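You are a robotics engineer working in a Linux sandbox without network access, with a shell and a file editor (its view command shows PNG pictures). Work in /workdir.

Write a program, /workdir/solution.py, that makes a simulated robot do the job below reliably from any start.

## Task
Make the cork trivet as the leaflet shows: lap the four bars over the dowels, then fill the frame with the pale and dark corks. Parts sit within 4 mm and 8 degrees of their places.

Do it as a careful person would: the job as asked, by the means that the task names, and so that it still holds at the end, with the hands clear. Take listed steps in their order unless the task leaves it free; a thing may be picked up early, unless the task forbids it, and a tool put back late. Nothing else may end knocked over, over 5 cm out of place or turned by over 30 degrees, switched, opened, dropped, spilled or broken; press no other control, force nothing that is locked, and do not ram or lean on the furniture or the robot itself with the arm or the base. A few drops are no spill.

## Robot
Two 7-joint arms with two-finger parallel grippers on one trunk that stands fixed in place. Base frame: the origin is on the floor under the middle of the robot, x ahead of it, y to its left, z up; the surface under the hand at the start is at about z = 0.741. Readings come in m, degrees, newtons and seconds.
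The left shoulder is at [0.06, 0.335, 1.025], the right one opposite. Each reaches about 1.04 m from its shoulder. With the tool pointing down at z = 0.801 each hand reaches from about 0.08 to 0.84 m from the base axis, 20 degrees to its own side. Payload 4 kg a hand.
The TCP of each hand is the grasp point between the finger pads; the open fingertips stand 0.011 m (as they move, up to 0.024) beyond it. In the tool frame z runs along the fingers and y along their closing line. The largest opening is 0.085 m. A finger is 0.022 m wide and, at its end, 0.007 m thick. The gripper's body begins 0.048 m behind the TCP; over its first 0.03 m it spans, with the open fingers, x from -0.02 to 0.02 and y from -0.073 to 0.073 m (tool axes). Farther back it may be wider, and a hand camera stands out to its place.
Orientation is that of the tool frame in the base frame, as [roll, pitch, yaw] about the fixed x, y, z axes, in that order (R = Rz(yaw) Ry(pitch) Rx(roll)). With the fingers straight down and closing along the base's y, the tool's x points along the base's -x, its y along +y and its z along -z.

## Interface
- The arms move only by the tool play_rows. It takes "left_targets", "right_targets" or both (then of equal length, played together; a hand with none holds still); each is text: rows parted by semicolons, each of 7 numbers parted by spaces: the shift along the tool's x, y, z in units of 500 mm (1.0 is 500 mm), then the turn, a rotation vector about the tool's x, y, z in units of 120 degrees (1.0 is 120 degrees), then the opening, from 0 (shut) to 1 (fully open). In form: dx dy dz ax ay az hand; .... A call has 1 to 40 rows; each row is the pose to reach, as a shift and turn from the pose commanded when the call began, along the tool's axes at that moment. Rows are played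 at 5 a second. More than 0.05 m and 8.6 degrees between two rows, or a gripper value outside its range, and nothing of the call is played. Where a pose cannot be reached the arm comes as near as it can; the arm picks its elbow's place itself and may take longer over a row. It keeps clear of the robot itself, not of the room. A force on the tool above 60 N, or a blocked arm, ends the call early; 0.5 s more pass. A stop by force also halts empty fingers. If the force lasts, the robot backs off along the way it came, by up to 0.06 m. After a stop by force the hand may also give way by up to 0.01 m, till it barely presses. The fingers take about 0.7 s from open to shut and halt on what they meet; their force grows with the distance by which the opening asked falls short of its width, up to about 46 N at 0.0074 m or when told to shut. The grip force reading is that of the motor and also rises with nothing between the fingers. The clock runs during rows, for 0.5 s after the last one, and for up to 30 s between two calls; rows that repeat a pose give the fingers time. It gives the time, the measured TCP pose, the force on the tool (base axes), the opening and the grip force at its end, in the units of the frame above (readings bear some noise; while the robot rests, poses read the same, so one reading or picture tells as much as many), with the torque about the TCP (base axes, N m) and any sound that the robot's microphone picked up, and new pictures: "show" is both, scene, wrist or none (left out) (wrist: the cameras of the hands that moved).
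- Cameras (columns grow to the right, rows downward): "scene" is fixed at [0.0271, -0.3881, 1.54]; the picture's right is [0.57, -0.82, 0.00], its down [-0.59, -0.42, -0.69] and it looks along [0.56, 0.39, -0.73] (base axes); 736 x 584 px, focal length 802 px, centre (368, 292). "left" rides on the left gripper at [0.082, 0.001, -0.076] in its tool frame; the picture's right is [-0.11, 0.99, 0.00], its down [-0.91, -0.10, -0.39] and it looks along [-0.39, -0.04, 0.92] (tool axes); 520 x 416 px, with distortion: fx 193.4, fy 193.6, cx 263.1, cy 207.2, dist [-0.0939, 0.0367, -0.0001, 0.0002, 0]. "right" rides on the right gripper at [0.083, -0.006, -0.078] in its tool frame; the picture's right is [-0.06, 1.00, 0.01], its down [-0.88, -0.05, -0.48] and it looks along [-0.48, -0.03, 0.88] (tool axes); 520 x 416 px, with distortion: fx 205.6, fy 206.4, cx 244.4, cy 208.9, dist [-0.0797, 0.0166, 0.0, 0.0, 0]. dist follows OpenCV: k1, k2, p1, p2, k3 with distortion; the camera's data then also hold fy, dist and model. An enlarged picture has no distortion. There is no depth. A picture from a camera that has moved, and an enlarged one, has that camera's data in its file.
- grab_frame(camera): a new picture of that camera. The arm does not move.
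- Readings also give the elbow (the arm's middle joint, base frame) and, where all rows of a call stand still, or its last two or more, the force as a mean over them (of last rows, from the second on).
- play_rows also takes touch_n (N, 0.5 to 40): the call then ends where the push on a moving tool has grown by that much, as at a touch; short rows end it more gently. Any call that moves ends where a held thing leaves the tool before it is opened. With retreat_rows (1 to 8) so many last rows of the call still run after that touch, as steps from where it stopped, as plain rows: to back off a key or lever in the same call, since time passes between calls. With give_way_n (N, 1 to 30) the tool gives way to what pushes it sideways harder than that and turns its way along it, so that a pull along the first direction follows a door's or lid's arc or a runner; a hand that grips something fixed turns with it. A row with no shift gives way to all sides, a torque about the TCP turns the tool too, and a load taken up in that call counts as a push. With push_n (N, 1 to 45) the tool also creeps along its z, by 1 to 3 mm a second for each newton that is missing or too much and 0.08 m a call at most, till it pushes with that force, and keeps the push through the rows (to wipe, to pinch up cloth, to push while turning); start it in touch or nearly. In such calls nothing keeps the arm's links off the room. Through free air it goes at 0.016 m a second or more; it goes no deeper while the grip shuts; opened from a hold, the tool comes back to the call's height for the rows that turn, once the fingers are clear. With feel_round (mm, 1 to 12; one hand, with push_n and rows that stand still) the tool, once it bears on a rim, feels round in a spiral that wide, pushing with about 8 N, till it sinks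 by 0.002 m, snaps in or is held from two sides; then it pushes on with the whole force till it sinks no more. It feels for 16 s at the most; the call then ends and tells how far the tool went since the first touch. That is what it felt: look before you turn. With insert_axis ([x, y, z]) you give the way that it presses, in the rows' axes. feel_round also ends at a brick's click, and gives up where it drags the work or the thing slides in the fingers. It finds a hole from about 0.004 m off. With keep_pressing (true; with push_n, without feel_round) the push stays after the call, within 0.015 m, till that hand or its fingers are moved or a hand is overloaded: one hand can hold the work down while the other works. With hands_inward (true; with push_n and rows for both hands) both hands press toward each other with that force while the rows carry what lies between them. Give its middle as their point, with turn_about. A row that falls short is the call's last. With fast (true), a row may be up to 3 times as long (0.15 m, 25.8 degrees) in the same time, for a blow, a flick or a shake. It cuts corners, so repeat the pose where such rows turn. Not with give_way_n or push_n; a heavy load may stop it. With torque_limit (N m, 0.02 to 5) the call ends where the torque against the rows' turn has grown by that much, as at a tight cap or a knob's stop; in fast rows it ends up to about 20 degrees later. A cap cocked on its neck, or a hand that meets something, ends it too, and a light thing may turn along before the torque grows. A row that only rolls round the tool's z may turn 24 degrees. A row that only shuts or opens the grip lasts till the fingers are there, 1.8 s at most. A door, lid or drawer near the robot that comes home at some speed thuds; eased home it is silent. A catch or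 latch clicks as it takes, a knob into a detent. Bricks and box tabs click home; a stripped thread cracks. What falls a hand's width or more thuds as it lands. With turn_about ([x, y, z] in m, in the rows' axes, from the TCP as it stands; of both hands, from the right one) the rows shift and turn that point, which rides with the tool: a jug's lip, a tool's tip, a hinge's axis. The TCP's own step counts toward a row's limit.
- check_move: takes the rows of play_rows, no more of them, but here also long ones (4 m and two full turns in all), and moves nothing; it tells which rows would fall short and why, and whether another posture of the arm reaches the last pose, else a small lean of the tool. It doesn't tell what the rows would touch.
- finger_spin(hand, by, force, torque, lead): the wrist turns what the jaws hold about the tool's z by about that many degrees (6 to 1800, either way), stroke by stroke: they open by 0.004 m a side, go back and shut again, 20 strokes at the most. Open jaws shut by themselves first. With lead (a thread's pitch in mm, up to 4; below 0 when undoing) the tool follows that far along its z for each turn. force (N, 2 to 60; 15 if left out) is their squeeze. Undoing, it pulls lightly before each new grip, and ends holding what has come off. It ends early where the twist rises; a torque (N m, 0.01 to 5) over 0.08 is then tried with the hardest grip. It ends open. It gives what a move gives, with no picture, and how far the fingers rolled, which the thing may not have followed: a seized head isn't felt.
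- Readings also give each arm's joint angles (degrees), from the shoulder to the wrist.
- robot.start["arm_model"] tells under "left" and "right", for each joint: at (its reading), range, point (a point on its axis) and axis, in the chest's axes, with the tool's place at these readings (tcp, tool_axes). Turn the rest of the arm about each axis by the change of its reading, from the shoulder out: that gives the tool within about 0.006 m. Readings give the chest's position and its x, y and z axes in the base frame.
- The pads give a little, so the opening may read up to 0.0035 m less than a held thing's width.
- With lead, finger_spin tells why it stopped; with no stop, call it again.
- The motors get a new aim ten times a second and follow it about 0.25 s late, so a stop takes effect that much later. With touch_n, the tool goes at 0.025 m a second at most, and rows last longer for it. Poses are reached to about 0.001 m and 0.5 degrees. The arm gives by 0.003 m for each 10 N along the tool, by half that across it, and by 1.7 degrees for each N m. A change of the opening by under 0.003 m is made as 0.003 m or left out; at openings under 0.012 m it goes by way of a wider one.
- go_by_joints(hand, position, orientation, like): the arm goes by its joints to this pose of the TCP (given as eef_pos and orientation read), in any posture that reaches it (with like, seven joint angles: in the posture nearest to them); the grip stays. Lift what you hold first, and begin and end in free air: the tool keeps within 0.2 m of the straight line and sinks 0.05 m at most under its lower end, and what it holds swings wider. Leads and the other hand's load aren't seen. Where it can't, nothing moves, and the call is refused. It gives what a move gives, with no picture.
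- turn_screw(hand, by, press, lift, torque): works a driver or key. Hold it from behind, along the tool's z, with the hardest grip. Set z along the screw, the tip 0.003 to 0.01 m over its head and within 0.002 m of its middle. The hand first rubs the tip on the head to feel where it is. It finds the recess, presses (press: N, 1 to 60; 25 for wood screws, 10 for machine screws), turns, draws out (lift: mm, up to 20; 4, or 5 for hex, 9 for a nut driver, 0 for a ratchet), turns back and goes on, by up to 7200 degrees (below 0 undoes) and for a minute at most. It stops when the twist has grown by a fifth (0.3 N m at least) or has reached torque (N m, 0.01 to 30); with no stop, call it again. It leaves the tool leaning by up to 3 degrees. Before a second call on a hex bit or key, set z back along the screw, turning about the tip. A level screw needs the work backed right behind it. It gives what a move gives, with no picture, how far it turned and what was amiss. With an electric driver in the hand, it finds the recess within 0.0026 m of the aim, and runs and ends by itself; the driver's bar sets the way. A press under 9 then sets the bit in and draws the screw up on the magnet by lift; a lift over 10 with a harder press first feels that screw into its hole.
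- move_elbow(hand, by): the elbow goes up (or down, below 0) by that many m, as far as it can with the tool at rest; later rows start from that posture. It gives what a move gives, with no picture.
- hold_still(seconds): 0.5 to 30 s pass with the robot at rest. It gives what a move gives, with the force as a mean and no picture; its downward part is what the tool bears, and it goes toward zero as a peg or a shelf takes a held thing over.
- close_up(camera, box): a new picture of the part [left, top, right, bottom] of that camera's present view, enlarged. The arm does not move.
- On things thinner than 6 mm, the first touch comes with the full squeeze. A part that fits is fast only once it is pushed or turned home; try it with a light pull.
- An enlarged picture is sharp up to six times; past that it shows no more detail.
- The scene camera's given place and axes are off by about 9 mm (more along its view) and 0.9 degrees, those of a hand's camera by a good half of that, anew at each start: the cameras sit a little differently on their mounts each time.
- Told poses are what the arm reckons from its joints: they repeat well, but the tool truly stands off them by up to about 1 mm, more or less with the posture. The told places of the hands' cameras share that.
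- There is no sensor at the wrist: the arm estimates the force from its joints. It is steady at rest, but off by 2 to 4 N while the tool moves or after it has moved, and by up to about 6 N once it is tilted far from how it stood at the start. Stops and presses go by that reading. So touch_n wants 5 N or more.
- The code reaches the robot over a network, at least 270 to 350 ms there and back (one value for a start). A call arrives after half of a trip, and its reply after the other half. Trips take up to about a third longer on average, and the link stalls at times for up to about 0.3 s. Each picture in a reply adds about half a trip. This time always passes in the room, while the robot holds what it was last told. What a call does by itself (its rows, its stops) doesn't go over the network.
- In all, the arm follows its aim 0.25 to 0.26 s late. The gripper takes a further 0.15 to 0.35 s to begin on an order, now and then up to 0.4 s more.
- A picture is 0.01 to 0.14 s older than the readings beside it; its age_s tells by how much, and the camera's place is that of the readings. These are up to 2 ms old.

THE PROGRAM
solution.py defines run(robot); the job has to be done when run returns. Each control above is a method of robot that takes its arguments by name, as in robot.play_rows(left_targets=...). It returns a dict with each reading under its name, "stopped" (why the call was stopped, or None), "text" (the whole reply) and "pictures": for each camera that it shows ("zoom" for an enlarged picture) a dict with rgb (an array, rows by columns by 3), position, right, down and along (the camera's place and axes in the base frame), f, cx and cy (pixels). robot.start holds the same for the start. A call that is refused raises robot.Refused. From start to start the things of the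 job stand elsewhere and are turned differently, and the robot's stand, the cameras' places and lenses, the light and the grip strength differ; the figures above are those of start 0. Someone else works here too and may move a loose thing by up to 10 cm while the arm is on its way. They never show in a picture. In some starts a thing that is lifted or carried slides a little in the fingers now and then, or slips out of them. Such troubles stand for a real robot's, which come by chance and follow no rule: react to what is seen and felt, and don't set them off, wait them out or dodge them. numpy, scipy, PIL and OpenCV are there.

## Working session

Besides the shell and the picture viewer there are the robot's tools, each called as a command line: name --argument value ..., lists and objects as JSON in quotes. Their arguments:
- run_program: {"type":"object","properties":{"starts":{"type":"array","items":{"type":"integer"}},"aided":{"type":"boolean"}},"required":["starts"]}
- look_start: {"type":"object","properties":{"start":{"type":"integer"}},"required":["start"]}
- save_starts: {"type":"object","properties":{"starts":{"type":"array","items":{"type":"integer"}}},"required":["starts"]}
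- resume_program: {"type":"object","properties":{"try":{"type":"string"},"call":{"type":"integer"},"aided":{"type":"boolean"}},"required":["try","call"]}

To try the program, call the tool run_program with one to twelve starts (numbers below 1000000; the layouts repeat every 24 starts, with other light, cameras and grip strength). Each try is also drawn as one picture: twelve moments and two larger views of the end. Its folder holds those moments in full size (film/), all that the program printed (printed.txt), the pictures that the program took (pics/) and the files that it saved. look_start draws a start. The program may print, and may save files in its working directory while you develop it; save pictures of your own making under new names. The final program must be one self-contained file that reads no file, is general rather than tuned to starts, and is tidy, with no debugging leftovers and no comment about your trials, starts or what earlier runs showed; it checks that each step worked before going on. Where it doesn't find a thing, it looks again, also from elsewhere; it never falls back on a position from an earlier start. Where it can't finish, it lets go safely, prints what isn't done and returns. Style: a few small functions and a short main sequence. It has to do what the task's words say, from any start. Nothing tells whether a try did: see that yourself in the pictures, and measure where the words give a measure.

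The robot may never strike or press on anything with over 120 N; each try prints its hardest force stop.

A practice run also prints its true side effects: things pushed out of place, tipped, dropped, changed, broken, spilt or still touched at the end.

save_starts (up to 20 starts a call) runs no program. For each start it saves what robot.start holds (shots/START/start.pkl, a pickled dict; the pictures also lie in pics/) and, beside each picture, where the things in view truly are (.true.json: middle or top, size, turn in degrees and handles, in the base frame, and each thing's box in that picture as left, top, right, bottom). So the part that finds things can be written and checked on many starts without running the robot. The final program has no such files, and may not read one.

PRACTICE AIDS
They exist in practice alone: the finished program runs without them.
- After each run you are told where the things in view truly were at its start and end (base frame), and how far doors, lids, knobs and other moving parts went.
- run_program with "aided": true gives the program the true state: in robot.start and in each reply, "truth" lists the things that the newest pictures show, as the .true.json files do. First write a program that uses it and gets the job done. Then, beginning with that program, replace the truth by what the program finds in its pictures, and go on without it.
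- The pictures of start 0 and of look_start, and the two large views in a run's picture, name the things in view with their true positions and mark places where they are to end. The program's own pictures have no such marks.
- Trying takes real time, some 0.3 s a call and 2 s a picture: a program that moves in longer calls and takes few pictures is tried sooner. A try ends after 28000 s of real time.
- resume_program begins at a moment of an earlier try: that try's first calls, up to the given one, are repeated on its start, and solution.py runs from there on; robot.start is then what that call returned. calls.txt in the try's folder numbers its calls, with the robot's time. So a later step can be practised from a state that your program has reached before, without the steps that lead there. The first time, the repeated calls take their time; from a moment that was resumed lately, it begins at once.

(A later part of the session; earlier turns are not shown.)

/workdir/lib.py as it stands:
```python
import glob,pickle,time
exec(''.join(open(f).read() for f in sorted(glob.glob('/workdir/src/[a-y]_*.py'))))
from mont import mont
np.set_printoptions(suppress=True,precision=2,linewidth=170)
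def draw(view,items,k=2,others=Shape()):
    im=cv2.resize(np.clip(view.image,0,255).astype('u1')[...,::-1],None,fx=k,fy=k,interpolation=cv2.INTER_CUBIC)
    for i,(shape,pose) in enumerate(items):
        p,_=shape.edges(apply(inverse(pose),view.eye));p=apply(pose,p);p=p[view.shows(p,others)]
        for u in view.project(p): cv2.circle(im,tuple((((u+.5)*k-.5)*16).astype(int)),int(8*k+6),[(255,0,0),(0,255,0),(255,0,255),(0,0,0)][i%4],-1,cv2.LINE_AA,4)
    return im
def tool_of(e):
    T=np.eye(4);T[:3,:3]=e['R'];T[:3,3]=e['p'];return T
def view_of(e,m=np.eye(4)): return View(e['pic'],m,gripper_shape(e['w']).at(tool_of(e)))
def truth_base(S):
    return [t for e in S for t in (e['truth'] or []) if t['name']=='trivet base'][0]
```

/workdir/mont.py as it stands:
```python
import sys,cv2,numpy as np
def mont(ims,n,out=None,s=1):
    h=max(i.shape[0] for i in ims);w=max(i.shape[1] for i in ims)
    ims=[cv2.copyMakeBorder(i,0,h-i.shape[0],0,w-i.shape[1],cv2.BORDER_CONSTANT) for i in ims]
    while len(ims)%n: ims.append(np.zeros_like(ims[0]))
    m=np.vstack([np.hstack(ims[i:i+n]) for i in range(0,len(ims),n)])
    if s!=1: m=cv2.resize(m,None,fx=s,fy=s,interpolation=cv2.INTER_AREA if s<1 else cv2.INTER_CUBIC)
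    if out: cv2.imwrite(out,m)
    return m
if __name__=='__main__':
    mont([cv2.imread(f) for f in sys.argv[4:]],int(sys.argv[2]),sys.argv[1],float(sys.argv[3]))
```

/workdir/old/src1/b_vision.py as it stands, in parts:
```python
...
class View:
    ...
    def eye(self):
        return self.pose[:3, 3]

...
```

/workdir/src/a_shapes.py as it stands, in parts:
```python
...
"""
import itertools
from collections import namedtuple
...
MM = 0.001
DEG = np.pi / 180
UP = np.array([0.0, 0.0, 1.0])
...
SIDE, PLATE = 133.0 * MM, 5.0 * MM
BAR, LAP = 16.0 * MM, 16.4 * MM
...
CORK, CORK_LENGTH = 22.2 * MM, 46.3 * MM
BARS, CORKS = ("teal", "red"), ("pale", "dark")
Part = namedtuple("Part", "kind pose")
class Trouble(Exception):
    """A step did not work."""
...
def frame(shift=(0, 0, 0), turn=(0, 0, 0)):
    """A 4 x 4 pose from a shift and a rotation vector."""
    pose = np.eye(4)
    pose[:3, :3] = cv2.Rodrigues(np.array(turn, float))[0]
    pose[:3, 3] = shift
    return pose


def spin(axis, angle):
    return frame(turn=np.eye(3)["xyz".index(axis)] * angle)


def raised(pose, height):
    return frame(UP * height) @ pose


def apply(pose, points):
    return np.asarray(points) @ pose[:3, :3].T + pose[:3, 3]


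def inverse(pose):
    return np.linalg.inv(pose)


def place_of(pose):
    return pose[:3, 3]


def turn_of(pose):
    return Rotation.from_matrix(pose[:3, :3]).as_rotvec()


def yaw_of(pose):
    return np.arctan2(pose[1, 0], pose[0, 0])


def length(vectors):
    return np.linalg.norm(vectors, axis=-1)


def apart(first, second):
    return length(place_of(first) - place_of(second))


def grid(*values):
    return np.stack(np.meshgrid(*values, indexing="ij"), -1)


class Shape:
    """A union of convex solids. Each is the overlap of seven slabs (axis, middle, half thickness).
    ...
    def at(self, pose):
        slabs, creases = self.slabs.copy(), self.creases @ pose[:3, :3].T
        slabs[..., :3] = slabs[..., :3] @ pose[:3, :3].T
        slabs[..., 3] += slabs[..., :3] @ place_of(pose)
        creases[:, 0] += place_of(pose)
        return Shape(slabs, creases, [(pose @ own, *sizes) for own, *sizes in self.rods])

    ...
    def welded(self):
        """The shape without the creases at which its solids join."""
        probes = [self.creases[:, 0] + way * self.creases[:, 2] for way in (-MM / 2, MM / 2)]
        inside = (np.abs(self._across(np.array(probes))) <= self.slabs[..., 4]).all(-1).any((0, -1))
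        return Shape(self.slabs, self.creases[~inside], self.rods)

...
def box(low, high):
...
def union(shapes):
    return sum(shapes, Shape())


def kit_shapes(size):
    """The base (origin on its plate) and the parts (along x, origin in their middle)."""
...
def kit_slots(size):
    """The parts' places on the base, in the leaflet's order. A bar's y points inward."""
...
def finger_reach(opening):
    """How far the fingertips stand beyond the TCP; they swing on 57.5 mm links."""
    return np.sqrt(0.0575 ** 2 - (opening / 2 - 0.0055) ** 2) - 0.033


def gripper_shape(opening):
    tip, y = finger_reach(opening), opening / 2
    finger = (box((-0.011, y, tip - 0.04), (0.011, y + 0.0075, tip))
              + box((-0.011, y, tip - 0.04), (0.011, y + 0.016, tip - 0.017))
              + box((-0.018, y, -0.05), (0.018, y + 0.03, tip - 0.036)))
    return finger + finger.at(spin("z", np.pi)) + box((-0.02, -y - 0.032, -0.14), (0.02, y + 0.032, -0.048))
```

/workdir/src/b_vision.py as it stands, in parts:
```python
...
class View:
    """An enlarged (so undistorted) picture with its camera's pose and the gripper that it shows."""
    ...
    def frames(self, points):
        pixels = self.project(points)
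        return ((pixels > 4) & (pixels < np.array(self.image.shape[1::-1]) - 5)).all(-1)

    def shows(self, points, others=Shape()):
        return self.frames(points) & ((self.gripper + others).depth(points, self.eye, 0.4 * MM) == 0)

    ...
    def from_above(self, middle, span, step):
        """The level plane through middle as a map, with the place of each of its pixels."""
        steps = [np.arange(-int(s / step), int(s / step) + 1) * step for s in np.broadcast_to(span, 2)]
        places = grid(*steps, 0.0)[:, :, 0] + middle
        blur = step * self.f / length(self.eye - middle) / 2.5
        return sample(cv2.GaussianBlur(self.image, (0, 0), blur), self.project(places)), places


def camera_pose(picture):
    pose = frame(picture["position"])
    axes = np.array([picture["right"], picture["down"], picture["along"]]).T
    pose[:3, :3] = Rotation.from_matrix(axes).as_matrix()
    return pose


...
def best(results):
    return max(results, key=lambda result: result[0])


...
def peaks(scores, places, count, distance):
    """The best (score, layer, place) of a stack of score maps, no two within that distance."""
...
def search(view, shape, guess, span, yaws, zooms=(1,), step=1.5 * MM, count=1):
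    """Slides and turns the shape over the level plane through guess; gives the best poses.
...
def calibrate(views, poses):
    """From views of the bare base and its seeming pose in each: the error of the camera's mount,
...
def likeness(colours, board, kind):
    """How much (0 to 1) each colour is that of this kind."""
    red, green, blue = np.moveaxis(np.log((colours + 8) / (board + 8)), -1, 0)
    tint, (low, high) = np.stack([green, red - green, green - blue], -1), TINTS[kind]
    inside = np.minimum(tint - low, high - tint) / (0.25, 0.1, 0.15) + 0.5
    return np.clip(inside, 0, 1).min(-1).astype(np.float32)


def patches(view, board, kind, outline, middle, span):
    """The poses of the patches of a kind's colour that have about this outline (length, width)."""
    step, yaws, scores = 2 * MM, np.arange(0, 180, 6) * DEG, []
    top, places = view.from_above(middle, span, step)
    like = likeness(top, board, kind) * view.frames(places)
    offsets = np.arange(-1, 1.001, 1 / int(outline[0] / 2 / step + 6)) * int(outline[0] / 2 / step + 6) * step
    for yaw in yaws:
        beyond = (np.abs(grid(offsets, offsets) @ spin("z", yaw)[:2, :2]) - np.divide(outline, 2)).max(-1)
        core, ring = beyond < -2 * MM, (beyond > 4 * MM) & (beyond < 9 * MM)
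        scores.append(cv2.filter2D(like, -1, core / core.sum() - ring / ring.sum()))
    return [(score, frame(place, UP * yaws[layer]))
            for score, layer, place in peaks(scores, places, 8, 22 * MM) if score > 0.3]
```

```bash
cd /workdir && python - <<'E'
import pickle
s=pickle.load(open('shots/0/start.pkl','rb'))
print({k:(v if k!='rgb' else v.shape) for k,v in s['pictures']['left'].items()})
E
python - <<'E'
import re
p='/workdir/src/b_vision.py';s=open(p).read()
i=s.index('def patches(')
s=s[:i]+'''def patches(view, board, kind, outline, middle, span):
    """The poses of the patches of a kind's colour that have about this outline (length, width)."""
    def beyond(points, pose):
        return (np.abs(apply(inverse(pose), points)[..., :2]) - np.divide(outline, 2)).max(-1)

    step, yaws, scores, found = 2 * MM, np.arange(0, 180, 6) * DEG, [], []
    top, places = view.from_above(middle, span, step)
    like, half = likeness(top, board, kind) * view.frames(places), int(outline[0] / 2 / step) + 6
    for yaw in yaws:
        rim = beyond(grid(range(-half, half + 1), range(-half, half + 1), 0)[:, :, 0] * step, spin("z", yaw))
        core, ring = rim < -2 * MM, (rim > 4 * MM) & (rim < 9 * MM)
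        scores.append(cv2.filter2D(like, -1, core / core.sum() - ring / ring.sum()))
    for score, layer, place in peaks(scores, places, 12, 20 * MM):
        if score > 0.3 and all(beyond(place, pose) > 0 for pose in found):
            found.append(frame(place, UP * yaws[layer]))
    return found
'''
open(p,'w').write(s)
E
cat > src/c_hand.py <<'E'


# ---------------------------------------------------------------- the arms

OPEN = 85 * MM
DOWN = spin("y", np.pi)
TCP_TO_WRIST, SHOULDER_TO_WRIST = 0.3095, 0.718


class Hand:
    def __init__(self, robot, name):
        self.robot, self.name, self.reading = robot, name, robot.start
        self.side = 1 if name == "left" else -1
        self.shoulder = np.array([0.06, self.side * 0.335, 1.025])
        self.lens = robot.start["pictures"][name]
        self.camera = inverse(self.pose) @ camera_pose(self.lens)
        self.mount_error = np.eye(4)
        self.opening = OPEN
        self.rest = frame((0.4, self.side * 0.38, 1.03), UP * self.side * 40 * DEG) @ DOWN

    @property
    def pose(self):
        turn = Rotation.from_euler("xyz", self.reading[self.name + "_orientation"], degrees=True)
        return frame(self.reading[self.name + "_eef_pos"], turn.as_rotvec())

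    @property
    def width(self):
        return self.reading[self.name + "_width"]

    def attitude(self, pose):
        """The tool's lean about x and y, and its twist, counted the way in which the wrist can turn."""
        lean = np.cross(pose[:3, 2], UP)
        lean *= np.arccos(np.clip(-pose[2, 2], -1, 1)) / (length(lean) + 1e-12)
        twist = self.side * yaw_of(frame(turn=-lean) @ pose @ DOWN)
        return np.array([*lean[:2], (twist + np.pi / 2) % (2 * np.pi) - np.pi / 2])

    def pose_from(self, place, attitude):
        return frame(place, (*attitude[:2], 0)) @ spin("z", self.side * attitude[2]) @ DOWN

    def reaches(self, pose):
        wrist = place_of(pose) - TCP_TO_WRIST * pose[:3, 2]
        return length(wrist - self.shoulder) < SHOULDER_TO_WRIST

    def vantage(self, target, distance, twist=0, tilt=0, sway=0):
        """A pose in reach from which the camera looks at the target, past the fingers."""
        outward = (target - self.shoulder) * (1, 1, 0)
        outward /= length(outward)

        def pose(lean):
            turn = (np.cross(outward, UP) * lean + outward * self.side * sway) * DEG
            return (self.pose_from(target, (*turn[:2], twist * DEG))
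                    @ frame((0.03, 0, -distance) - place_of(self.camera)))

        least = next((lean for lean in range(55) if self.reaches(pose(lean))), 55)
        return pose(min(least + tilt, 55))

    def play(self, poses, **options):
        back, rows = inverse(self.pose), []
        for pose in poses:
            row = [*place_of(back @ pose) / 0.5, *turn_of(back @ pose) / (120 * DEG), self.opening / OPEN]
            rows.append(" ".join(f"{value:.6f}" for value in row))
        self.reading = self.robot.play_rows(**{self.name + "_targets": "; ".join(rows)}, **options)
        return self.reading["stopped"]

    def way_to(self, goal, step):
        start, end = (np.r_[place_of(pose), self.attitude(pose)] for pose in (self.pose, goal))
        count = int(max(length((end - start)[:3]) / step, length((end - start)[3:]) / (7 * DEG))) + 1
        return [self.pose_from(at[:3], at[3:]) for at in np.linspace(start, end, count + 1)[1:]]

    def move(self, goal, step=0.04):
        way = self.way_to(goal, step)
        for first in range(0, len(way), 22):
            rows = way[first:first + 22]
            stopped = self.play(rows + rows[-1:] * 2)
            if stopped:
                raise Trouble(f"the {self.name} arm stopped: {stopped}")
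        if apart(self.pose, goal) > 6 * MM:
            raise Trouble(f"the {self.name} arm fell short")

    def feel(self, goal, step=3 * MM):
        """Goes gently toward the goal till it touches something; gives how far it stayed from it."""
        self.play(self.way_to(goal, max(step, apart(self.pose, goal) / 36)) + [goal] * 2, touch_n=7)
        return apart(self.pose, goal)

    def grip(self, opening):
        self.opening = np.clip(opening, 0, OPEN)
        self.play([self.pose] * 5)

    def look(self, points):
        """A picture, enlarged to the part that shows these points."""
        lens, size = self.lens, np.array(self.lens["rgb"].shape[1::-1])
        local = apply(inverse(self.pose @ self.camera @ self.mount_error), points)
        rays = np.clip(local[:, :2] / np.maximum(local[:, 2:], 0.01), -1.6, 1.6)
        bend = np.polyval([*lens.get("dist", (0, 0))[1::-1], 1], length(rays) ** 2)
        pixels = rays * bend[:, None] * lens["f"] + (lens["cx"], lens["cy"])
        low, high = np.clip(pixels.min(0) - 8, 0, size - 90), np.clip(pixels.max(0) + 8, 90, size)
        reply = self.robot.close_up(camera=self.name, box=[int(value) for value in (*low, *high)])
        return View(reply["pictures"]["zoom"], self.mount_error, gripper_shape(self.width).at(self.pose))


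def around(pose, half):
    """The corners of a box about a pose."""
    return apply(pose, grid(*[(-h, h) for h in np.broadcast_to(half, 3)]).reshape(-1, 3))
E
cat > src/d_plan.py <<'E'


# ---------------------------------------------------------------- choosing a grip

Grip = namedtuple("Grip", "cost hold width")
PICK_PLAY, RELEASE_PLAY = (12 * MM, 6 * MM), 5 * MM


def grips(kind, size):
    """The ways to hold a part; hold is the part's pose in the tool's frame."""
    def grip(cost, thickness, width, depth, turn=0, pitch=0, shift=0):
        back = finger_reach(width * size) + (thickness / 2 - depth * MM) * size
        tool = frame((shift * MM * size, 0, 0), UP * turn * DEG) @ spin("y", pitch * DEG) @ raised(DOWN, back)
        return Grip(cost, inverse(tool), width * size)

    if kind in BARS:
        return [grip(abs(shift) / 30 + cost, BAR, BAR, depth, 0, pitch, shift)
                for pitch in range(-40, 41, 10) for shift in (0, -18, 18, -36, 36)
                for depth, cost in ((12, 0), (9, 0.6), (6, 1.5))]
    by_ends = [grip(cost, CORK, CORK_LENGTH, depth, 90) for depth, cost in ((10, 0), (7, 1.2), (4.5, 4))]
    return by_ends + [grip(5, CORK, CORK, 14, 0, pitch) for pitch in (0, -45, 45)]


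def stances(kind):
    """The turns of a part that make little (a bar) or no (a cork) difference, with their cost."""
    rolls = range(-18, 19, 3) if kind in BARS else range(-180, 180, 6)
    return [(abs(roll) / 3 * (kind in BARS), spin("z", flip) @ spin("x", roll * DEG))
            for flip in (0, np.pi) for roll in rolls]


def strain(hand, tool):
    """How awkward a pose of the tool is; infinite where the arm can't work in it."""
    if tool[2, 2] > -np.cos(49 * DEG) or not (hand.reaches(tool) and hand.reaches(raised(tool, 0.05))):
        return np.inf
    attitude = hand.attitude(tool) / DEG
    if not -35 < attitude[2] < 205:
        return np.inf
    return (length(attitude[:2]) / 30) ** 2 + max(0, attitude[2] - 120, -2 * attitude[2] - 30) / 60


def clearance(hand, tool, openings, obstacles):
    """How much higher the tool would have to be for the fingers and the camera to clear the obstacles."""
    camera = around(frame(place_of(hand.camera)), 0.03)
    points = apply(tool, np.concatenate([camera] + [gripper_points(round(opening, 3)) for opening in openings]))
    return obstacles.depth(points, points + UP, 1.3 * MM).max()


@functools.lru_cache(None)
def gripper_points(opening):
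    points = gripper_shape(opening).welded().creases[:, 0]
    return np.r_[points[points[:, 2] > finger_reach(opening) - MM], points[::5]]


def approach(hand, kind, grip, pose, obstacles, play, fall):
    """The best (cost, tool's pose) at which the hand has the part at that pose, or up to fall above it."""
    found, back = (np.inf, None), inverse(grip.hold)
    tools = [(cost, pose @ turn @ back) for cost, turn in stances(kind)]
    for cost, tool in sorted(((cost + strain(hand, tool), tool) for cost, tool in tools), key=lambda t: t[0]):
        if cost >= found[0]:
            break
        lift = clearance(hand, tool, (grip.width, grip.width + play), obstacles)
        if lift <= fall and cost + lift / (4 * MM) < found[0]:
            found = cost + lift / (4 * MM), raised(tool, lift)
    return found


def allowed_fall(kind):
    return 20 * MM if kind in CORKS else 0.5 * MM


Plan = namedtuple("Plan", "cost hand grip play tool")


def plan_transfer(hands, part, goal, obstacles, size):
    """The best hand and grip to take the part and to set it down at the goal, or None."""
    found = Plan(np.inf, None, None, None, None)
    for (switch, hand), grip in itertools.product(enumerate(hands), sorted(grips(part.kind, size), key=lambda g: g.cost)):
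        cost = grip.cost + 2 * switch
        if cost < found.cost:
            cost += approach(hand, part.kind, grip, goal, obstacles, RELEASE_PLAY, allowed_fall(part.kind))[0]
        for tight, play in enumerate(PICK_PLAY):
            if cost + tight < found.cost:
                more, tool = approach(hand, part.kind, grip, part.pose, obstacles, play, 0.5 * MM)
                if cost + tight + more < found.cost:
                    found = Plan(cost + tight + more, hand, grip, play, tool)
    return found if found.hand else None
E
sed -i 's/^import itertools/import functools\nimport itertools/' src/a_shapes.py
cat > t_plan.py <<'E'
from lib import *
class Rb: pass
for s in range(24,36):
    S=pickle.load(open(f'runs/006_start{s}/log.pkl','rb'));B=truth_base(S);size=B['size'][0]/SIDE
    rb=Rb();rb.start=pickle.load(open(f'shots/{s-24}/start.pkl','rb'));L,R=Hand(rb,'left'),Hand(rb,'right')
    base=frame((*B['centre'][:2],B['foot_top_z'][0]+PLATE*size),UP*(B['yaw']+90)*DEG);K=kit_shapes(size)
    T={(t['name'],*t['centre']):t for e in S[:2] for t in e['truth'] if t['name'].endswith(('bar','cork'))}
    parts=[Part(t['name'].split()[0],frame(t['centre'],UP*t['yaw']*DEG)) for t in T.values()]
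    ob=(K['base']+box((-.5,-.6,-.1),(.5,.6,-PLATE*size))+box((.18,-.3,-.1),(.3,.3,.3))).at(base);out=[];t0=time.time()
    for slot in kit_slots(size):
        c=[p for p in parts if p.kind==slot.kind]
        if not c: out.append('none');continue
        p=min(c,key=lambda p:apart(p.pose,base));parts=[q for q in parts if q is not p]
        o=ob+union(K[q.kind].at(q.pose) for q in parts if apart(q.pose,p.pose)<.15)
        pl=plan_transfer((L,R) if p.kind in BARS else (R,L),p,base@slot.pose,o,size)
        if pl:
            c,tool=approach(pl.hand,p.kind,pl.grip,base@slot.pose,o,RELEASE_PLAY,allowed_fall(p.kind))
            rel=inverse(base@slot.pose)@tool@pl.grip.hold;rp=inverse(p.pose)@pl.tool@pl.grip.hold
            a,b=pl.hand.attitude(pl.tool)/DEG,pl.hand.attitude(tool)/DEG
            out.append('%s%.1f g%.1f %d/%d>%d/%d '%(pl.hand.name[0],pl.cost,pl.grip.cost,length(a[:2]),a[2],length(b[:2]),b[2])+('r%d,%d'%(np.arccos(min(1,rp[2,2]))/DEG+.5,np.arccos(min(1,rel[2,2]))/DEG+.5) if p.kind in BARS else 'f%d'%(rel[2,3]*1e3)))
        else: out.append('FAIL')
        ob=ob+K[slot.kind].at(base@slot.pose)
    print(s,'%.0fs'%(time.time()-t0),' | '.join(out))
E
python t_plan.py
```

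```text
{'position': array([0.4376, 0.1604, 1.1152]), 'right': array([0.1056, 0.9944, 0.0024]), 'down': array([ 0.9147, -0.0981,  0.3919]), 'along': array([ 0.3899, -0.0392, -0.9201]), 'f': 193.4, 'cx': 263.1, 'cy': 207.2, 'fy': 193.6, 'dist': array([-0.0939,  0.0367, -0.0001,  0.0002,  0.    ]), 'model': 'radial', 'age_s': 0.066, 'rgb': (416, 520, 3)}
24 2s l1.8 g0.6 9/63>10/78 r0,3 | l0.6 g0.6 0/76>0/79 r0,0 | l0.6 g0.6 0/67>0/-11 r0,0 | l0.6 g0.6 0/65>0/-11 r0,0 | r1.4 g0.0 0/11>0/11 f5 | r1.4 g0.0 0/11>0/11 f5 | r1.4 g0.0 0/11>0/11 f5 | r1.4 g0.0 0/11>0/11 f5 | r2.1 g0.0 0/11>0/101 f8 | r2.1 g0.0 0/11>0/101 f8 | r2.1 g0.0 0/11>0/101 f8 | r2.1 g0.0 0/11>0/101 f8
25 2s l0.6 g0.6 0/81>0/89 r0,0 | l0.6 g0.6 0/99>0/89 r0,0 | l0.6 g0.6 0/110>0/-1 r0,0 | l0.6 g0.6 0/108>0/-1 r0,0 | r1.6 g0.0 0/1>5/1 f6 | r1.2 g0.0 0/1>0/1 f4 | r1.2 g0.0 0/1>0/1 f4 | r1.2 g0.0 0/1>0/1 f4 | r2.7 g0.0 0/1>11/91 f10 | r2.4 g0.0 5/1>5/91 f9 | r2.1 g0.0 0/9>0/91 f8 | r2.1 g0.0 0/4>0/91 f8
26 2s l0.6 g0.6 0/90>0/90 r0,0 | l0.6 g0.6 0/90>0/90 r0,0 | l0.6 g0.6 0/93>0/0 r0,0 | l0.6 g0.6 0/90>0/1 r0,0 | r1.3 g0.0 0/-1>0/-1 f5 | r1.3 g0.0 0/0>0/-1 f5 | r1.4 g0.0 5/0>0/0 f5 | r1.3 g0.0 0/0>0/0 f5 | r2.7 g0.0 0/0>11/89 f10 | r2.4 g0.0 0/-1>5/89 f9 | r2.1 g0.0 0/0>0/89 f8 | r2.1 g0.0 0/-1>0/89 f8
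27 5s r8.3 g2.7 39/108>39/108 r0,0 | l0.6 g0.6 0/83>0/72 r0,0 | l0.9 g0.6 9/72>9/-18 r0,0 | l6.8 g1.2 17/71>9/-18 r15,0 | r2.1 g0.0 0/18>11/18 f7 | r2.1 g0.0 0/18>11/18 f7 | r2.1 g0.0 5/18>11/18 f7 | r2.5 g0.0 0/18>17/18 f8 | r3.7 g0.0 0/18>23/108 f12 | r3.2 g0.0 0/18>17/108 f11 | r2.1 g0.0 0/18>0/108 f8 | r2.3 g0.0 0/1>5/108 f9
28 2s l0.6 g0.6 0/92>0/93 r0,0 | l0.6 g0.6 0/72>0/93 r0,0 | l0.6 g0.6 0/81>0/2 r0,0 | l0.6 g0.6 0/79>0/3 r0,0 | r1.2 g0.0 0/-3>0/-3 f4 | r1.2 g0.0 0/-3>0/-3 f4 | r1.2 g0.0 0/3>0/-2 f4 | r1.2 g0.0 0/-3>0/-2 f4 | r2.3 g0.0 0/-3>5/87 f9 | r2.0 g0.0 0/-3>0/87 f8 | r2.0 g0.0 0/-3>0/87 f8 | r2.0 g0.0 0/-3>0/87 f8
29 4s l3.1 g1.2 19/76>20/76 r0,3 | l0.6 g0.6 0/54>0/76 r0,0 | l0.6 g0.6 0/76>0/-13 r0,0 | l2.6 g0.6 5/68>0/-13 r6,0 | r1.2 g0.0 0/13>0/13 f4 | r1.2 g0.0 0/13>0/13 f4 | r1.2 g0.0 0/13>0/13 f4 | r1.2 g0.0 0/10>0/13 f4 | r2.1 g0.0 0/13>0/103 f8 | r2.1 g0.0 0/13>0/103 f8 | r2.1 g0.0 0/13>0/103 f8 | r2.1 g0.0 0/13>0/103 f8
30 2s l0.6 g0.6 0/74>0/83 r0,0 | l0.6 g0.6 0/90>0/83 r0,0 | l0.6 g0.6 0/77>0/-7 r0,0 | l0.6 g0.6 0/99>0/-6 r0,0 | r1.4 g0.0 0/6>0/6 f5 | r1.4 g0.0 0/6>0/6 f5 | r1.4 g0.0 0/6>0/7 f5 | r1.4 g0.0 0/6>0/7 f5 | r2.3 g0.0 0/6>5/97 f9 | r2.1 g0.0 0/6>0/97 f8 | r2.1 g0.0 0/11>0/97 f8 | r2.1 g0.0 0/6>0/97 f8
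31 5s l3.5 g1.2 9/79>11/76 r0,6 | l0.6 g0.6 0/66>0/76 r0,0 | l4.1 g1.2 20/57>19/-13 r6,0 | l0.6 g0.6 0/60>0/-13 r0,0 | r1.5 g0.0 0/13>5/12 f5 | r1.2 g0.0 0/13>0/13 f4 | r1.2 g0.0 0/13>0/13 f4 | r1.5 g0.0 0/16>5/13 f5 | r2.7 g0.0 0/13>11/103 f10 | r2.7 g0.0 5/13>11/103 f10 | r2.1 g0.0 0/13>0/103 f8 | r2.1 g0.0 0/13>0/103 f8
32 2s l0.6 g0.6 0/85>0/84 r0,0 | l0.6 g0.6 0/68>0/84 r0,0 | l0.6 g0.6 0/97>0/-6 r0,0 | l0.6 g0.6 0/83>0/-5 r0,0 | r1.3 g0.0 0/6>0/5 f5 | r1.3 g0.0 0/6>0/5 f5 | r1.3 g0.0 0/6>0/6 f5 | r1.3 g0.0 0/6>0/6 f5 | r2.3 g0.0 0/6>5/96 f9 | r2.1 g0.0 0/6>0/96 f8 | r2.1 g0.0 0/6>0/96 f8 | r2.1 g0.0 0/6>0/96 f8
33 2s l0.8 g0.6 9/76>9/94 r0,0 | l0.6 g0.6 0/97>0/94 r0,0 | l0.6 g0.6 0/77>0/3 r0,0 | l0.6 g0.6 0/88>0/4 r0,0 | r1.2 g0.0 0/-3>0/-4 f4 | r1.2 g0.0 0/-3>0/-4 f4 | r1.2 g0.0 0/-3>0/-3 f4 | r1.2 g0.0 0/-3>0/-3 f4 | r2.1 g0.0 0/-3>0/86 f8 | r2.1 g0.0 0/-5>0/86 f8 | r2.1 g0.0 0/-3>0/86 f8 | r2.1 g0.0 0/-3>0/86 f8
34 2s l0.6 g0.6 0/98>0/98 r0,0 | l0.6 g0.6 0/98>0/98 r0,0 | l0.6 g0.6 0/98>0/7 r0,0 | l0.6 g0.6 0/98>0/7 r0,0 | r1.3 g0.0 0/-7>0/-7 f5 | r1.3 g0.0 0/-7>0/-7 f5 | r1.3 g0.0 0/-7>0/-7 f5 | r1.3 g0.0 0/-7>0/-7 f5 | r2.1 g0.0 0/-6>0/82 f8 | r2.1 g0.0 0/-7>0/82 f8 | r2.1 g0.0 0/-7>0/82 f8 | r2.1 g0.0 0/-3>0/82 f8
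35 2s l0.6 g0.6 0/97>0/102 r0,0 | l0.6 g0.6 0/77>0/102 r0,0 | l0.6 g0.6 0/89>0/11 r0,0 | l0.6 g0.6 0/88>0/12 r0,0 | r2.0 g0.0 0/-12>11/-12 f7 | r1.6 g0.0 0/-12>5/-12 f6 | r1.6 g0.0 0/-11>5/-11 f6 | r1.8 g0.0 11/-11>5/-11 f6 | l4.1 g0.0 0/12>0/102 f8 | r3.8 g0.0 11/-12>23/78 f12 | r2.1 g0.0 0/-11>0/78 f8 | r2.1 g0.0 0/-13>0/78 f8
```

```bash
cd /workdir && df -h . | tail -1; ls runs/006_start24/ runs/006_start24/pics | head -20; head -5 runs/006_start24/calls.txt | cut -c1-200
cat > src/e_job.py <<'E'


# ---------------------------------------------------------------- the job

BENCH_TOP = 0.75
BASE_LOOKOUTS = ((0.63, 0.0), (0.65, 0.12), (0.55, -0.1))
PART_LOOKOUTS = ((0, 0.19), (0, 0), (-0.15, 0.17), (-0.15, 0), (0.05, 0.28), (0, -0.19), (-0.15, -0.17))
ORBIT = ((0.23, 0, 0, 0), (0.23, 0, 15, 20), (0.23, 50, 22, 0), (0.23, 95, 0, -20), (0.21, 95, 0, 15))
CARRY, HOVER = 45 * MM, 23 * MM
OUTWARD = 1.1 * MM


def sight_base(view, guess, span, yaws):
    """The pose that a base of middle size would have in this view."""
    shape = kit_shapes(1.0)["base"]
    guesses = search(view, shape, guess, span, yaws, np.arange(0.82, 1.2, 0.03), 2 * MM, 3)
    return best(fit([view], shape, pose, (3, 3, 8, 0, 0, 2)) for pose in guesses)[1]


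def measure_base(hand):
    """Finds the base and looks at it from several sides, which also calibrates the hand's camera.
    Gives the base's pose and the kit's size."""
    for x, y in BASE_LOOKOUTS:
        area = frame((x, y, BENCH_TOP))
        hand.move(hand.vantage(place_of(area), 0.38, tilt=5))
        view = hand.look(around(area, (0.25, 0.33, 0)))
        base = sight_base(view, area, (0.2, 0.28), range(-45, 45, 3))
        ray = place_of(base) - view.eye
        base[:3, 3] = view.eye + ray * (BENCH_TOP - view.eye[2]) / ray[2]
        views = [hand.look(around(base, (0.09, 0.09, 0.01)))]
        for distance, twist, tilt, sway in ORBIT:
            hand.move(hand.vantage(place_of(base), distance, twist, tilt, sway))
            views.append(hand.look(around(base, (0.09, 0.09, 0.01))))
        poses = [sight_base(view, base, 0.04, (-3, -1.5, 0, 1.5, 3)) for view in views]
        mount_error, base, size, support = calibrate(views, poses)
        if support > 0.4:
            hand.mount_error = mount_error
            return base, size
    raise Trouble("I can't find the trivet's base")


class Kit:
    """What is known of the trivet, and the looks that keep it up to date."""

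    def __init__(self, base, size):
        self.base, self.home, self.size = base, base, size
        self.shapes, self.slots = kit_shapes(size), kit_slots(size)
        self.filled, self.loose, self.board = [], [], None
        board_and_leaflet = box((-0.6, -0.8, -0.1), (0.6, 0.8, -PLATE * size)) + box((0.18, -0.3, -0.1), (0.3, 0.3, 0.3))
        self.room = Shape(board_and_leaflet.at(base).slabs)

    def shape_of(self, parts):
        return union(self.shapes[part.kind].at(part.pose) for part in parts)

    def trivet(self, without=None):
        return self.shapes["base"] + self.shape_of(self.slots[i] for i in self.filled if i != without)

    def obstacles(self, without=None):
        return self.room + self.trivet().at(self.base) + self.shape_of(p for p in self.loose if p is not without)

    def outline(self, kind):
        return np.multiply((SIDE, BAR) if kind in BARS else (CORK_LENGTH, CORK), self.size)

    def locate(self, hand, held=Shape()):
        """Measures where the trivet stands now; gives the view."""
        shape = self.trivet()
        for span in (0, 0.12):
            view = hand.look(np.r_[around(self.base, (0.08 + span, 0.08 + span, 0.02)), held.creases[:, 0]])
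            guesses = search(view, shape, self.base, span, range(-42, 43, 3), step=2 * MM, count=3) if span else [self.base]
            support, pose = best(fit([view], shape, guess, (2, 2, 0, 0, 0, 1.5), held) for guess in guesses)
            if support > 0.5:
                self.base = pose
                return view
        raise Trouble("the base is not where it was")

    def board_colour(self, view):
        points = apply(self.home, grid(np.linspace(-0.1, 0.1, 21), np.linspace(-0.26, 0.26, 53), 0).reshape(-1, 3))
        bare = np.abs(apply(inverse(self.base), points)).max(1) > 0.08
        colours = view.colours(points)[bare & view.shows(points)]
        wooden = colours[colours[:, 0] > colours[:, 2] * 1.15]
        if len(wooden) > 12:
            self.board = np.median(wooden, 0)
        if self.board is None:
            raise Trouble("I can't see the board")
        return self.board

    def tinted(self, view, part):
        """How much the part's middle has its kind's colour."""
        points = apply(part.pose, grid(np.linspace(-0.3, 0.3, 9), (-0.1, 0, 0.1), 0).reshape(-1, 3) * (*self.outline(part.kind), 0))
        points += (view.eye - points) * 7 * MM / length(view.eye - points)[:, None]
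        seen = view.shows(points)
        return likeness(view.colours(points), self.board_colour(view), part.kind)[seen].sum() / max(seen.sum(), 5)

    def pin(self, view, kind, guess):
        """The (support, part) that fits best near a patch of its colour."""
        shape, trivet = self.shapes[kind], self.trivet().at(self.base)
        pose = search(view, shape, guess, 0.012, range(-9, 10, 3), step=MM)[0]
        support, pose = fit([view], shape, pose, (3, 3, 0.5, 0, 1, 3), trivet)
        return support, Part(kind, pose)

    def survey(self, hand, spot):
        """Looks for loose parts about a spot on the board."""
        area = self.home @ frame((*spot, 0))
        hand.move(hand.vantage(place_of(area), 0.27))
        view = hand.look(around(area, (0.15, 0.15, 0)))
        seated = [self.base @ self.slots[i].pose for i in self.filled]
        self.loose = []
        for kind in BARS + CORKS:
            middle = place_of(area) + UP * (self.outline(kind)[1] / 2 - PLATE * self.size)
            for guess in patches(view, self.board_colour(view), kind, self.outline(kind), middle, 0.17):
                if all(apart(guess, pose) > 15 * MM for pose in seated) and apart(guess, self.base) > 0.08:
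                    support, part = self.pin(view, kind, guess)
                    if support > 0.5 and self.tinted(view, part) > 0.5:
                        self.loose.append(part)

    def sits(self, view, index):
        """Whether the slot's part is seen in its place."""
        slot = self.slots[index]
        goal = self.base @ slot.pose
        support, pose = fit([view], self.shapes[slot.kind], goal, (1.5, 1.5, 1.5, 0, 2, 2), self.trivet(index).at(self.base))
        return support > 0.45 and near(pose, goal) and (slot.kind == "pale" or self.tinted(view, Part(slot.kind, pose)) > 0.5)


def near(pose, goal):
    return apart(pose, goal) < 3 * MM and abs(pose[:3, 0] @ goal[:3, 0]) > np.cos(4 * DEG)


def choose(kit, hands, index):
    """Looks for a part for the slot till it has one that a hand can take; gives it with the plan."""
    slot = kit.slots[index]
    side = 1 if slot.kind in BARS else -1
    hands = hands[::side]
    take_turn(hands[0], hands)
    for x, y in PART_LOOKOUTS:
        kit.survey(hands[0], (x, side * y))
        plans = [(plan_transfer(hands, part, kit.base @ slot.pose, kit.obstacles(part), kit.size), part)
                 for part in kit.loose if part.kind == slot.kind]
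        if any(plan for plan, _ in plans):
            return min(((plan, part) for plan, part in plans if plan), key=lambda choice: choice[0].cost)
    raise Trouble(f"I see no {slot.kind} part that I can take")


def take_turn(hand, hands):
    for other in hands:
        if other is not hand and apart(other.pose, other.rest) > 0.02:
            other.move(other.rest)


def holding(hand, grip):
    return hand.opening < grip.width and -4.5 * MM < hand.width - grip.width < 2.5 * MM


def pick(kit, plan, part):
    hand, shape = plan.hand, kit.shapes[part.kind]
    hand.opening = plan.grip.width + plan.play + 0.02
    hand.move(raised(plan.tool, CARRY))
    view = hand.look(around(part.pose, kit.outline(part.kind)[[0, 1, 1]] / 2 + 0.02))
    support, pose = fit([view], shape, part.pose, (2, 2, 0.5, 0, 1, 2))
    if support < 0.5 or kit.tinted(view, Part(part.kind, pose)) < 0.4:
        raise Trouble(f"the {part.kind} part is not where I saw it")
    tool = pose @ inverse(part.pose) @ plan.tool
    hand.grip(plan.grip.width + plan.play)
    if hand.lower(tool) > 3 * MM:
        raise Trouble("the fingers met something on their way down")
    hand.grip(plan.grip.width - 8 * MM)
    if not holding(hand, plan.grip):
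        raise Trouble(f"the {part.kind} part is not between the fingers")
    kit.loose = [other for other in kit.loose if other is not part]
    hand.move(raised(tool, CARRY), 0.015)


def watch(kit, hand, kind, grip):
    """Measures the trivet and the held part in one picture; gives the grip as it now is."""
    if not holding(hand, grip):
        raise Trouble(f"the {kind} part has left the fingers")
    shape, guess = kit.shapes[kind], hand.pose @ grip.hold
    view = kit.locate(hand, shape.at(guess))
    clamped = np.abs(grip.hold[1, :3])
    support, pose = fit([view], shape, guess, np.r_[4 - 3.3 * clamped, 0.7 + 7 * clamped * (0, 1, 1)])
    if support < 0.4:
        raise Trouble(f"I can't make out the {kind} part in the fingers")
    return grip._replace(hold=inverse(hand.pose) @ pose)


def aim(kit, hand, slot, grip):
    goal = kit.base @ slot.pose @ frame((0, -OUTWARD * (slot.kind in BARS), 0))
    tool = approach(hand, slot.kind, grip, goal, kit.obstacles(), RELEASE_PLAY, allowed_fall(slot.kind) + 2 * MM)[1]
    if tool is None:
        raise Trouble("the part lies badly in the fingers")
    return tool


def insert(kit, hand, slot, grip):
    for _ in range(3):
        for height in (CARRY, HOVER):
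            hand.move(raised(aim(kit, hand, slot, grip), height), 0.03)
            grip = watch(kit, hand, slot.kind, grip)
        tool = aim(kit, hand, slot, grip)
        if slot.kind in CORKS:
            down = hand.lower(tool) < 2.5 * MM
        else:
            hand.lower(raised(tool, -2.5 * MM), 2 * MM)
            grip = watch(kit, hand, slot.kind, grip)
            down = near(hand.pose @ grip.hold, kit.base @ slot.pose)
        if down:
            return release(hand, grip)
        hand.move(raised(hand.pose, HOVER), 0.01)
    raise Trouble(f"the {slot.kind} part won't go into its place")


def release(hand, grip):
    hand.grip(grip.width + RELEASE_PLAY)
    hand.move(raised(hand.pose, CARRY + 0.015), 0.015)


def fill(kit, hands, index):
    slot = kit.slots[index]
    plan, part = choose(kit, hands, index)
    hand = plan.hand
    take_turn(hand, hands)
    try:
        pick(kit, plan, part)
        insert(kit, hand, slot, plan.grip)
    except Trouble:
        if holding(hand, plan.grip):
            hand.move(raised(hand.pose, max(0, plan.tool[2, 3] + CARRY - hand.pose[2, 3])))
            hand.move(raised(plan.tool, CARRY))
            hand.lower(plan.tool)
        release(hand, plan.grip)
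        raise
    kit.filled.append(index)
    hand.opening = OPEN
    hand.move(hand.vantage(place_of(kit.base), 0.2, hand.attitude(hand.pose)[2] / DEG))
    if not kit.sits(kit.locate(hand), index):
        kit.filled.remove(index)
        raise Trouble(f"the {slot.kind} part doesn't sit in its place")


def set_up(hands):
    measures = []
    for hand in hands[::-1]:
        take_turn(hand, hands)
        measures.append(measure_base(hand))
    bases, sizes = zip(*measures)
    return Kit(raised(bases[1], (bases[0] - bases[1])[2, 3] / 2), np.mean(sizes))


def run(robot):
    hands = [Hand(robot, "left"), Hand(robot, "right")]
    kit = set_up(hands)
    troubles = 0
    while len(kit.filled) < len(kit.slots) and troubles < 3:
        try:
            fill(kit, hands, min(set(range(len(kit.slots))) - set(kit.filled)))
        except Trouble as trouble:
            print(trouble)
            troubles += 1
    take_turn(None, hands)
E
python - <<'E'
p='/workdir/src/c_hand.py';s=open(p).read()
i=s.index('    def feel(');j=s.index('    def grip(')
s=s[:i]+'''    def lower(self, goal, step=3 * MM):
        """Goes straight down to the goal, gently, till it touches something; gives how far it stayed above."""
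        height = self.pose[2, 3] - goal[2, 3]
        way = self.way_to(raised(goal, height), 2 * step)[-12:]
        way += [raised(goal, h) for h in np.linspace(height, 0, min(int(abs(height) / step) + 2, 26))]
        self.play(way + [goal] * 2, touch_n=7)
        return self.pose[2, 3] - goal[2, 3]

'''+s[j:]
open(p,'w').write(s)
E
cat > dev.py <<'E'


# ---- development recorder
import pickle as _pk, sys as _sys, time as _time, traceback as _tb
_run, _LOG, _TXT = run, [], []
def _say(*a): _TXT.append('%3d ' % len(_LOG) + ' '.join(str(x) for x in a))
class _Rec:
    def __init__(s, robot): s._r, s.start, s.Refused = robot, robot.start, robot.Refused
    def __getattr__(s, name):
        def call(**k):
            r = getattr(s._r, name)(**k)
            c = dict(r); c['pictures'] = {n: dict(p, rgb=None) for n, p in (r.get('pictures') or {}).items()}
            _LOG.append((name, k, c))
            if r.get('stopped'): _say('   stopped', r['stopped'][:90])
            return r
        return call
def _wrap(owner, name, show):
    get = owner.get if isinstance(owner, dict) else lambda n: getattr(owner, n)
    f = get(name)
    if f is None: return
    def g(*a, **k):
        r = f(*a, **k)
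        t = show(r, *a, **k)
        if t is not None: _say(name, '<' + _sys._getframe(1).f_code.co_name + '>', t)
        return r
    owner.__setitem__(name, g) if isinstance(owner, dict) else setattr(owner, name, g)
def _p(T): return str(np.round(np.r_[place_of(T) * 1e3, turn_of(T) / DEG], 1) + 0)
_G = globals()
np.set_printoptions(suppress=True, linewidth=200)
_wrap(_G, 'fit', lambda r, v, s, g, *a, **k: '%.2f d%s' % (r[0], _p(inverse(g) @ r[1])))
_wrap(_G, 'calibrate', lambda r, *a: 'mount %s base %s L %.1f sup %.2f' % (_p(r[0]), _p(r[1]), r[2] * 133, r[3]))
_wrap(_G, 'choose', lambda r, *a: '%s %s cost %.1f grip %.1f at %s att %s' % (r[1].kind, r[0].hand.name, r[0].cost, r[0].grip.cost, _p(r[1].pose), np.round(r[0].hand.attitude(r[0].tool) / DEG)))
_wrap(Kit, 'tinted', lambda r, k, v, p: '%s %.2f' % (p.kind, r))
_wrap(Kit, 'sits', lambda r, k, v, i: '%d %s' % (i, r))
_wrap(Kit, 'survey', lambda r, k, h, s: '%s %s' % (s, [p.kind for p in k.loose]))
_wrap(Hand, 'lower', lambda r, h, g, *a: 'short %.1f err %s F %s' % (r * 1e3, np.round((place_of(h.pose) - place_of(g)) * 1e3, 1), h.reading[h.name + '_wrist_force']))
_wrap(Hand, 'grip', lambda r, h, o: 'ask %.1f got %.1f' % (o * 1e3, h.width * 1e3))
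def print(*a):
    _say('PRINT', *a); _sys.stdout.write('%d %s\n' % (len(_LOG), ' '.join(str(x) for x in a)[:150]))
def run(robot):
    try: _run(_Rec(robot))
    except Exception: _say(_tb.format_exc()); raise
    finally:
        _pk.dump((robot.start, _LOG), open('rec.pkl', 'wb')); open('dbg.txt', 'w').write('\n'.join(_TXT) + '\n')
E
cat > build.sh <<'E'
#!/bin/sh
cd /workdir; cat src/[a-y]_*.py > solution.py
[ "$1" = final ] || cat dev.py >> solution.py
python -c "import solution" 
E
chmod +x build.sh; ./build.sh
```

```text
/dev/vda        252G  1.7G   80G   3% /
runs/006_start24/:
calls.txt
film
film.png
log.pkl
pics
printed.txt
solution.py

runs/006_start24/pics:
000_left.json
000_left.png
000_right.json
000_right.png
000_scene.json
000_scene.png
003_zoom.json
003_zoom.png
004_zoom.json
004_zoom.png
1 2.3 s play_rows
2 4.5 s play_rows
3 5.0 s close_up
4 5.5 s close_up
5 8.1 s play_rows
```

run_program --starts '[24]' --aided true

```text
start 24: the program ran to its end; ended at 490 s after 239 calls; force stops 0; side effects: none; picture: runs/008_start24/film.png
truly, at the start (base frame, m): trivet base middle [0.614, -0.06, 0.759], turned -101.0 degrees; teal frame bar middle [0.571, 0.13, 0.756], turned -116.0 degrees; teal frame bar middle [0.734, 0.118, 0.756], turned 76.0 degrees; red frame bar middle [0.626, 0.133, 0.756], turned 67.0 degrees; red frame bar middle [0.688, 0.123, 0.756], turned -114.0 degrees; pale cork middle [0.505, -0.172, 0.759], turned -101.0 degrees; pale cork middle [0.488, -0.259, 0.759], turned 79.0 degrees; dark cork middle [0.675, -0.204, 0.759], turned 79.0 degrees; dark cork middle [0.602, -0.281, 0.759], turned 79.0 degrees; pale cork middle [0.618, -0.194, 0.759], turned -101.0 degrees; pale cork middle [0.658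, -0.292, 0.759], turned 79.0 degrees; dark cork middle [0.562, -0.183, 0.759], turned -101.0 degrees; dark cork middle [0.545, -0.27, 0.759], turned 79.0 degrees; project board middle [0.614, -0.06, 0.745], turned -101.0 degrees; towel middle [0.616, -0.485, 0.766], its own corners [[0.508, -0.473, 0.746], [0.591, -0.532, 0.746], [0.748, -0.457, 0.76], [0.646, -0.524, 0.799]], 18% lying open; steel tray middle [0.591, -0.507, 0.751], turned -98.0 degrees
truly, at the end (base frame, m): trivet base middle [0.616, -0.061, 0.759], turned -101.0 degrees; teal frame bar middle [0.678, -0.072, 0.762], turned -101.0 degrees; teal frame bar middle [0.554, -0.049, 0.762], turned 79.0 degrees; red frame bar middle [0.628, 0.001, 0.762], turned -11.0 degrees; red frame bar middle [0.604, -0.122, 0.762], turned 169.0 degrees; pale cork middle [0.608, -0.031, 0.765], turned -101.0 degrees; pale cork middle [0.581, -0.025, 0.765], turned 79.0 degrees; dark cork middle [0.652, -0.024, 0.765], turned -9.0 degrees; dark cork middle [0.587, -0.07, 0.765], turned -11.0 degrees; pale cork middle [0.653, -0.095, 0.765], turned -101.0 degrees; pale cork middle [0.625, -0.09, 0.765], turned 79.0 degrees; dark cork middle [0.581, -0.097, 0.765], turned 169.0 degrees; dark cork middle [0.647, -0.053, 0.765], turned -11.0 degrees; paint caddy middle [0.608, 0.394, 0.753], turned -91.0 degrees; towel middle [0.616, -0.485, 0.766], its own corners [[0.508, -0.473, 0.746], [0.591, -0.532, 0.746], [0.748, -0.457, 0.76], [0.646, -0.524, 0.799]], 18% lying open; steel tray middle [0.591, -0.507, 0.751], turned -98.0 degrees
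```

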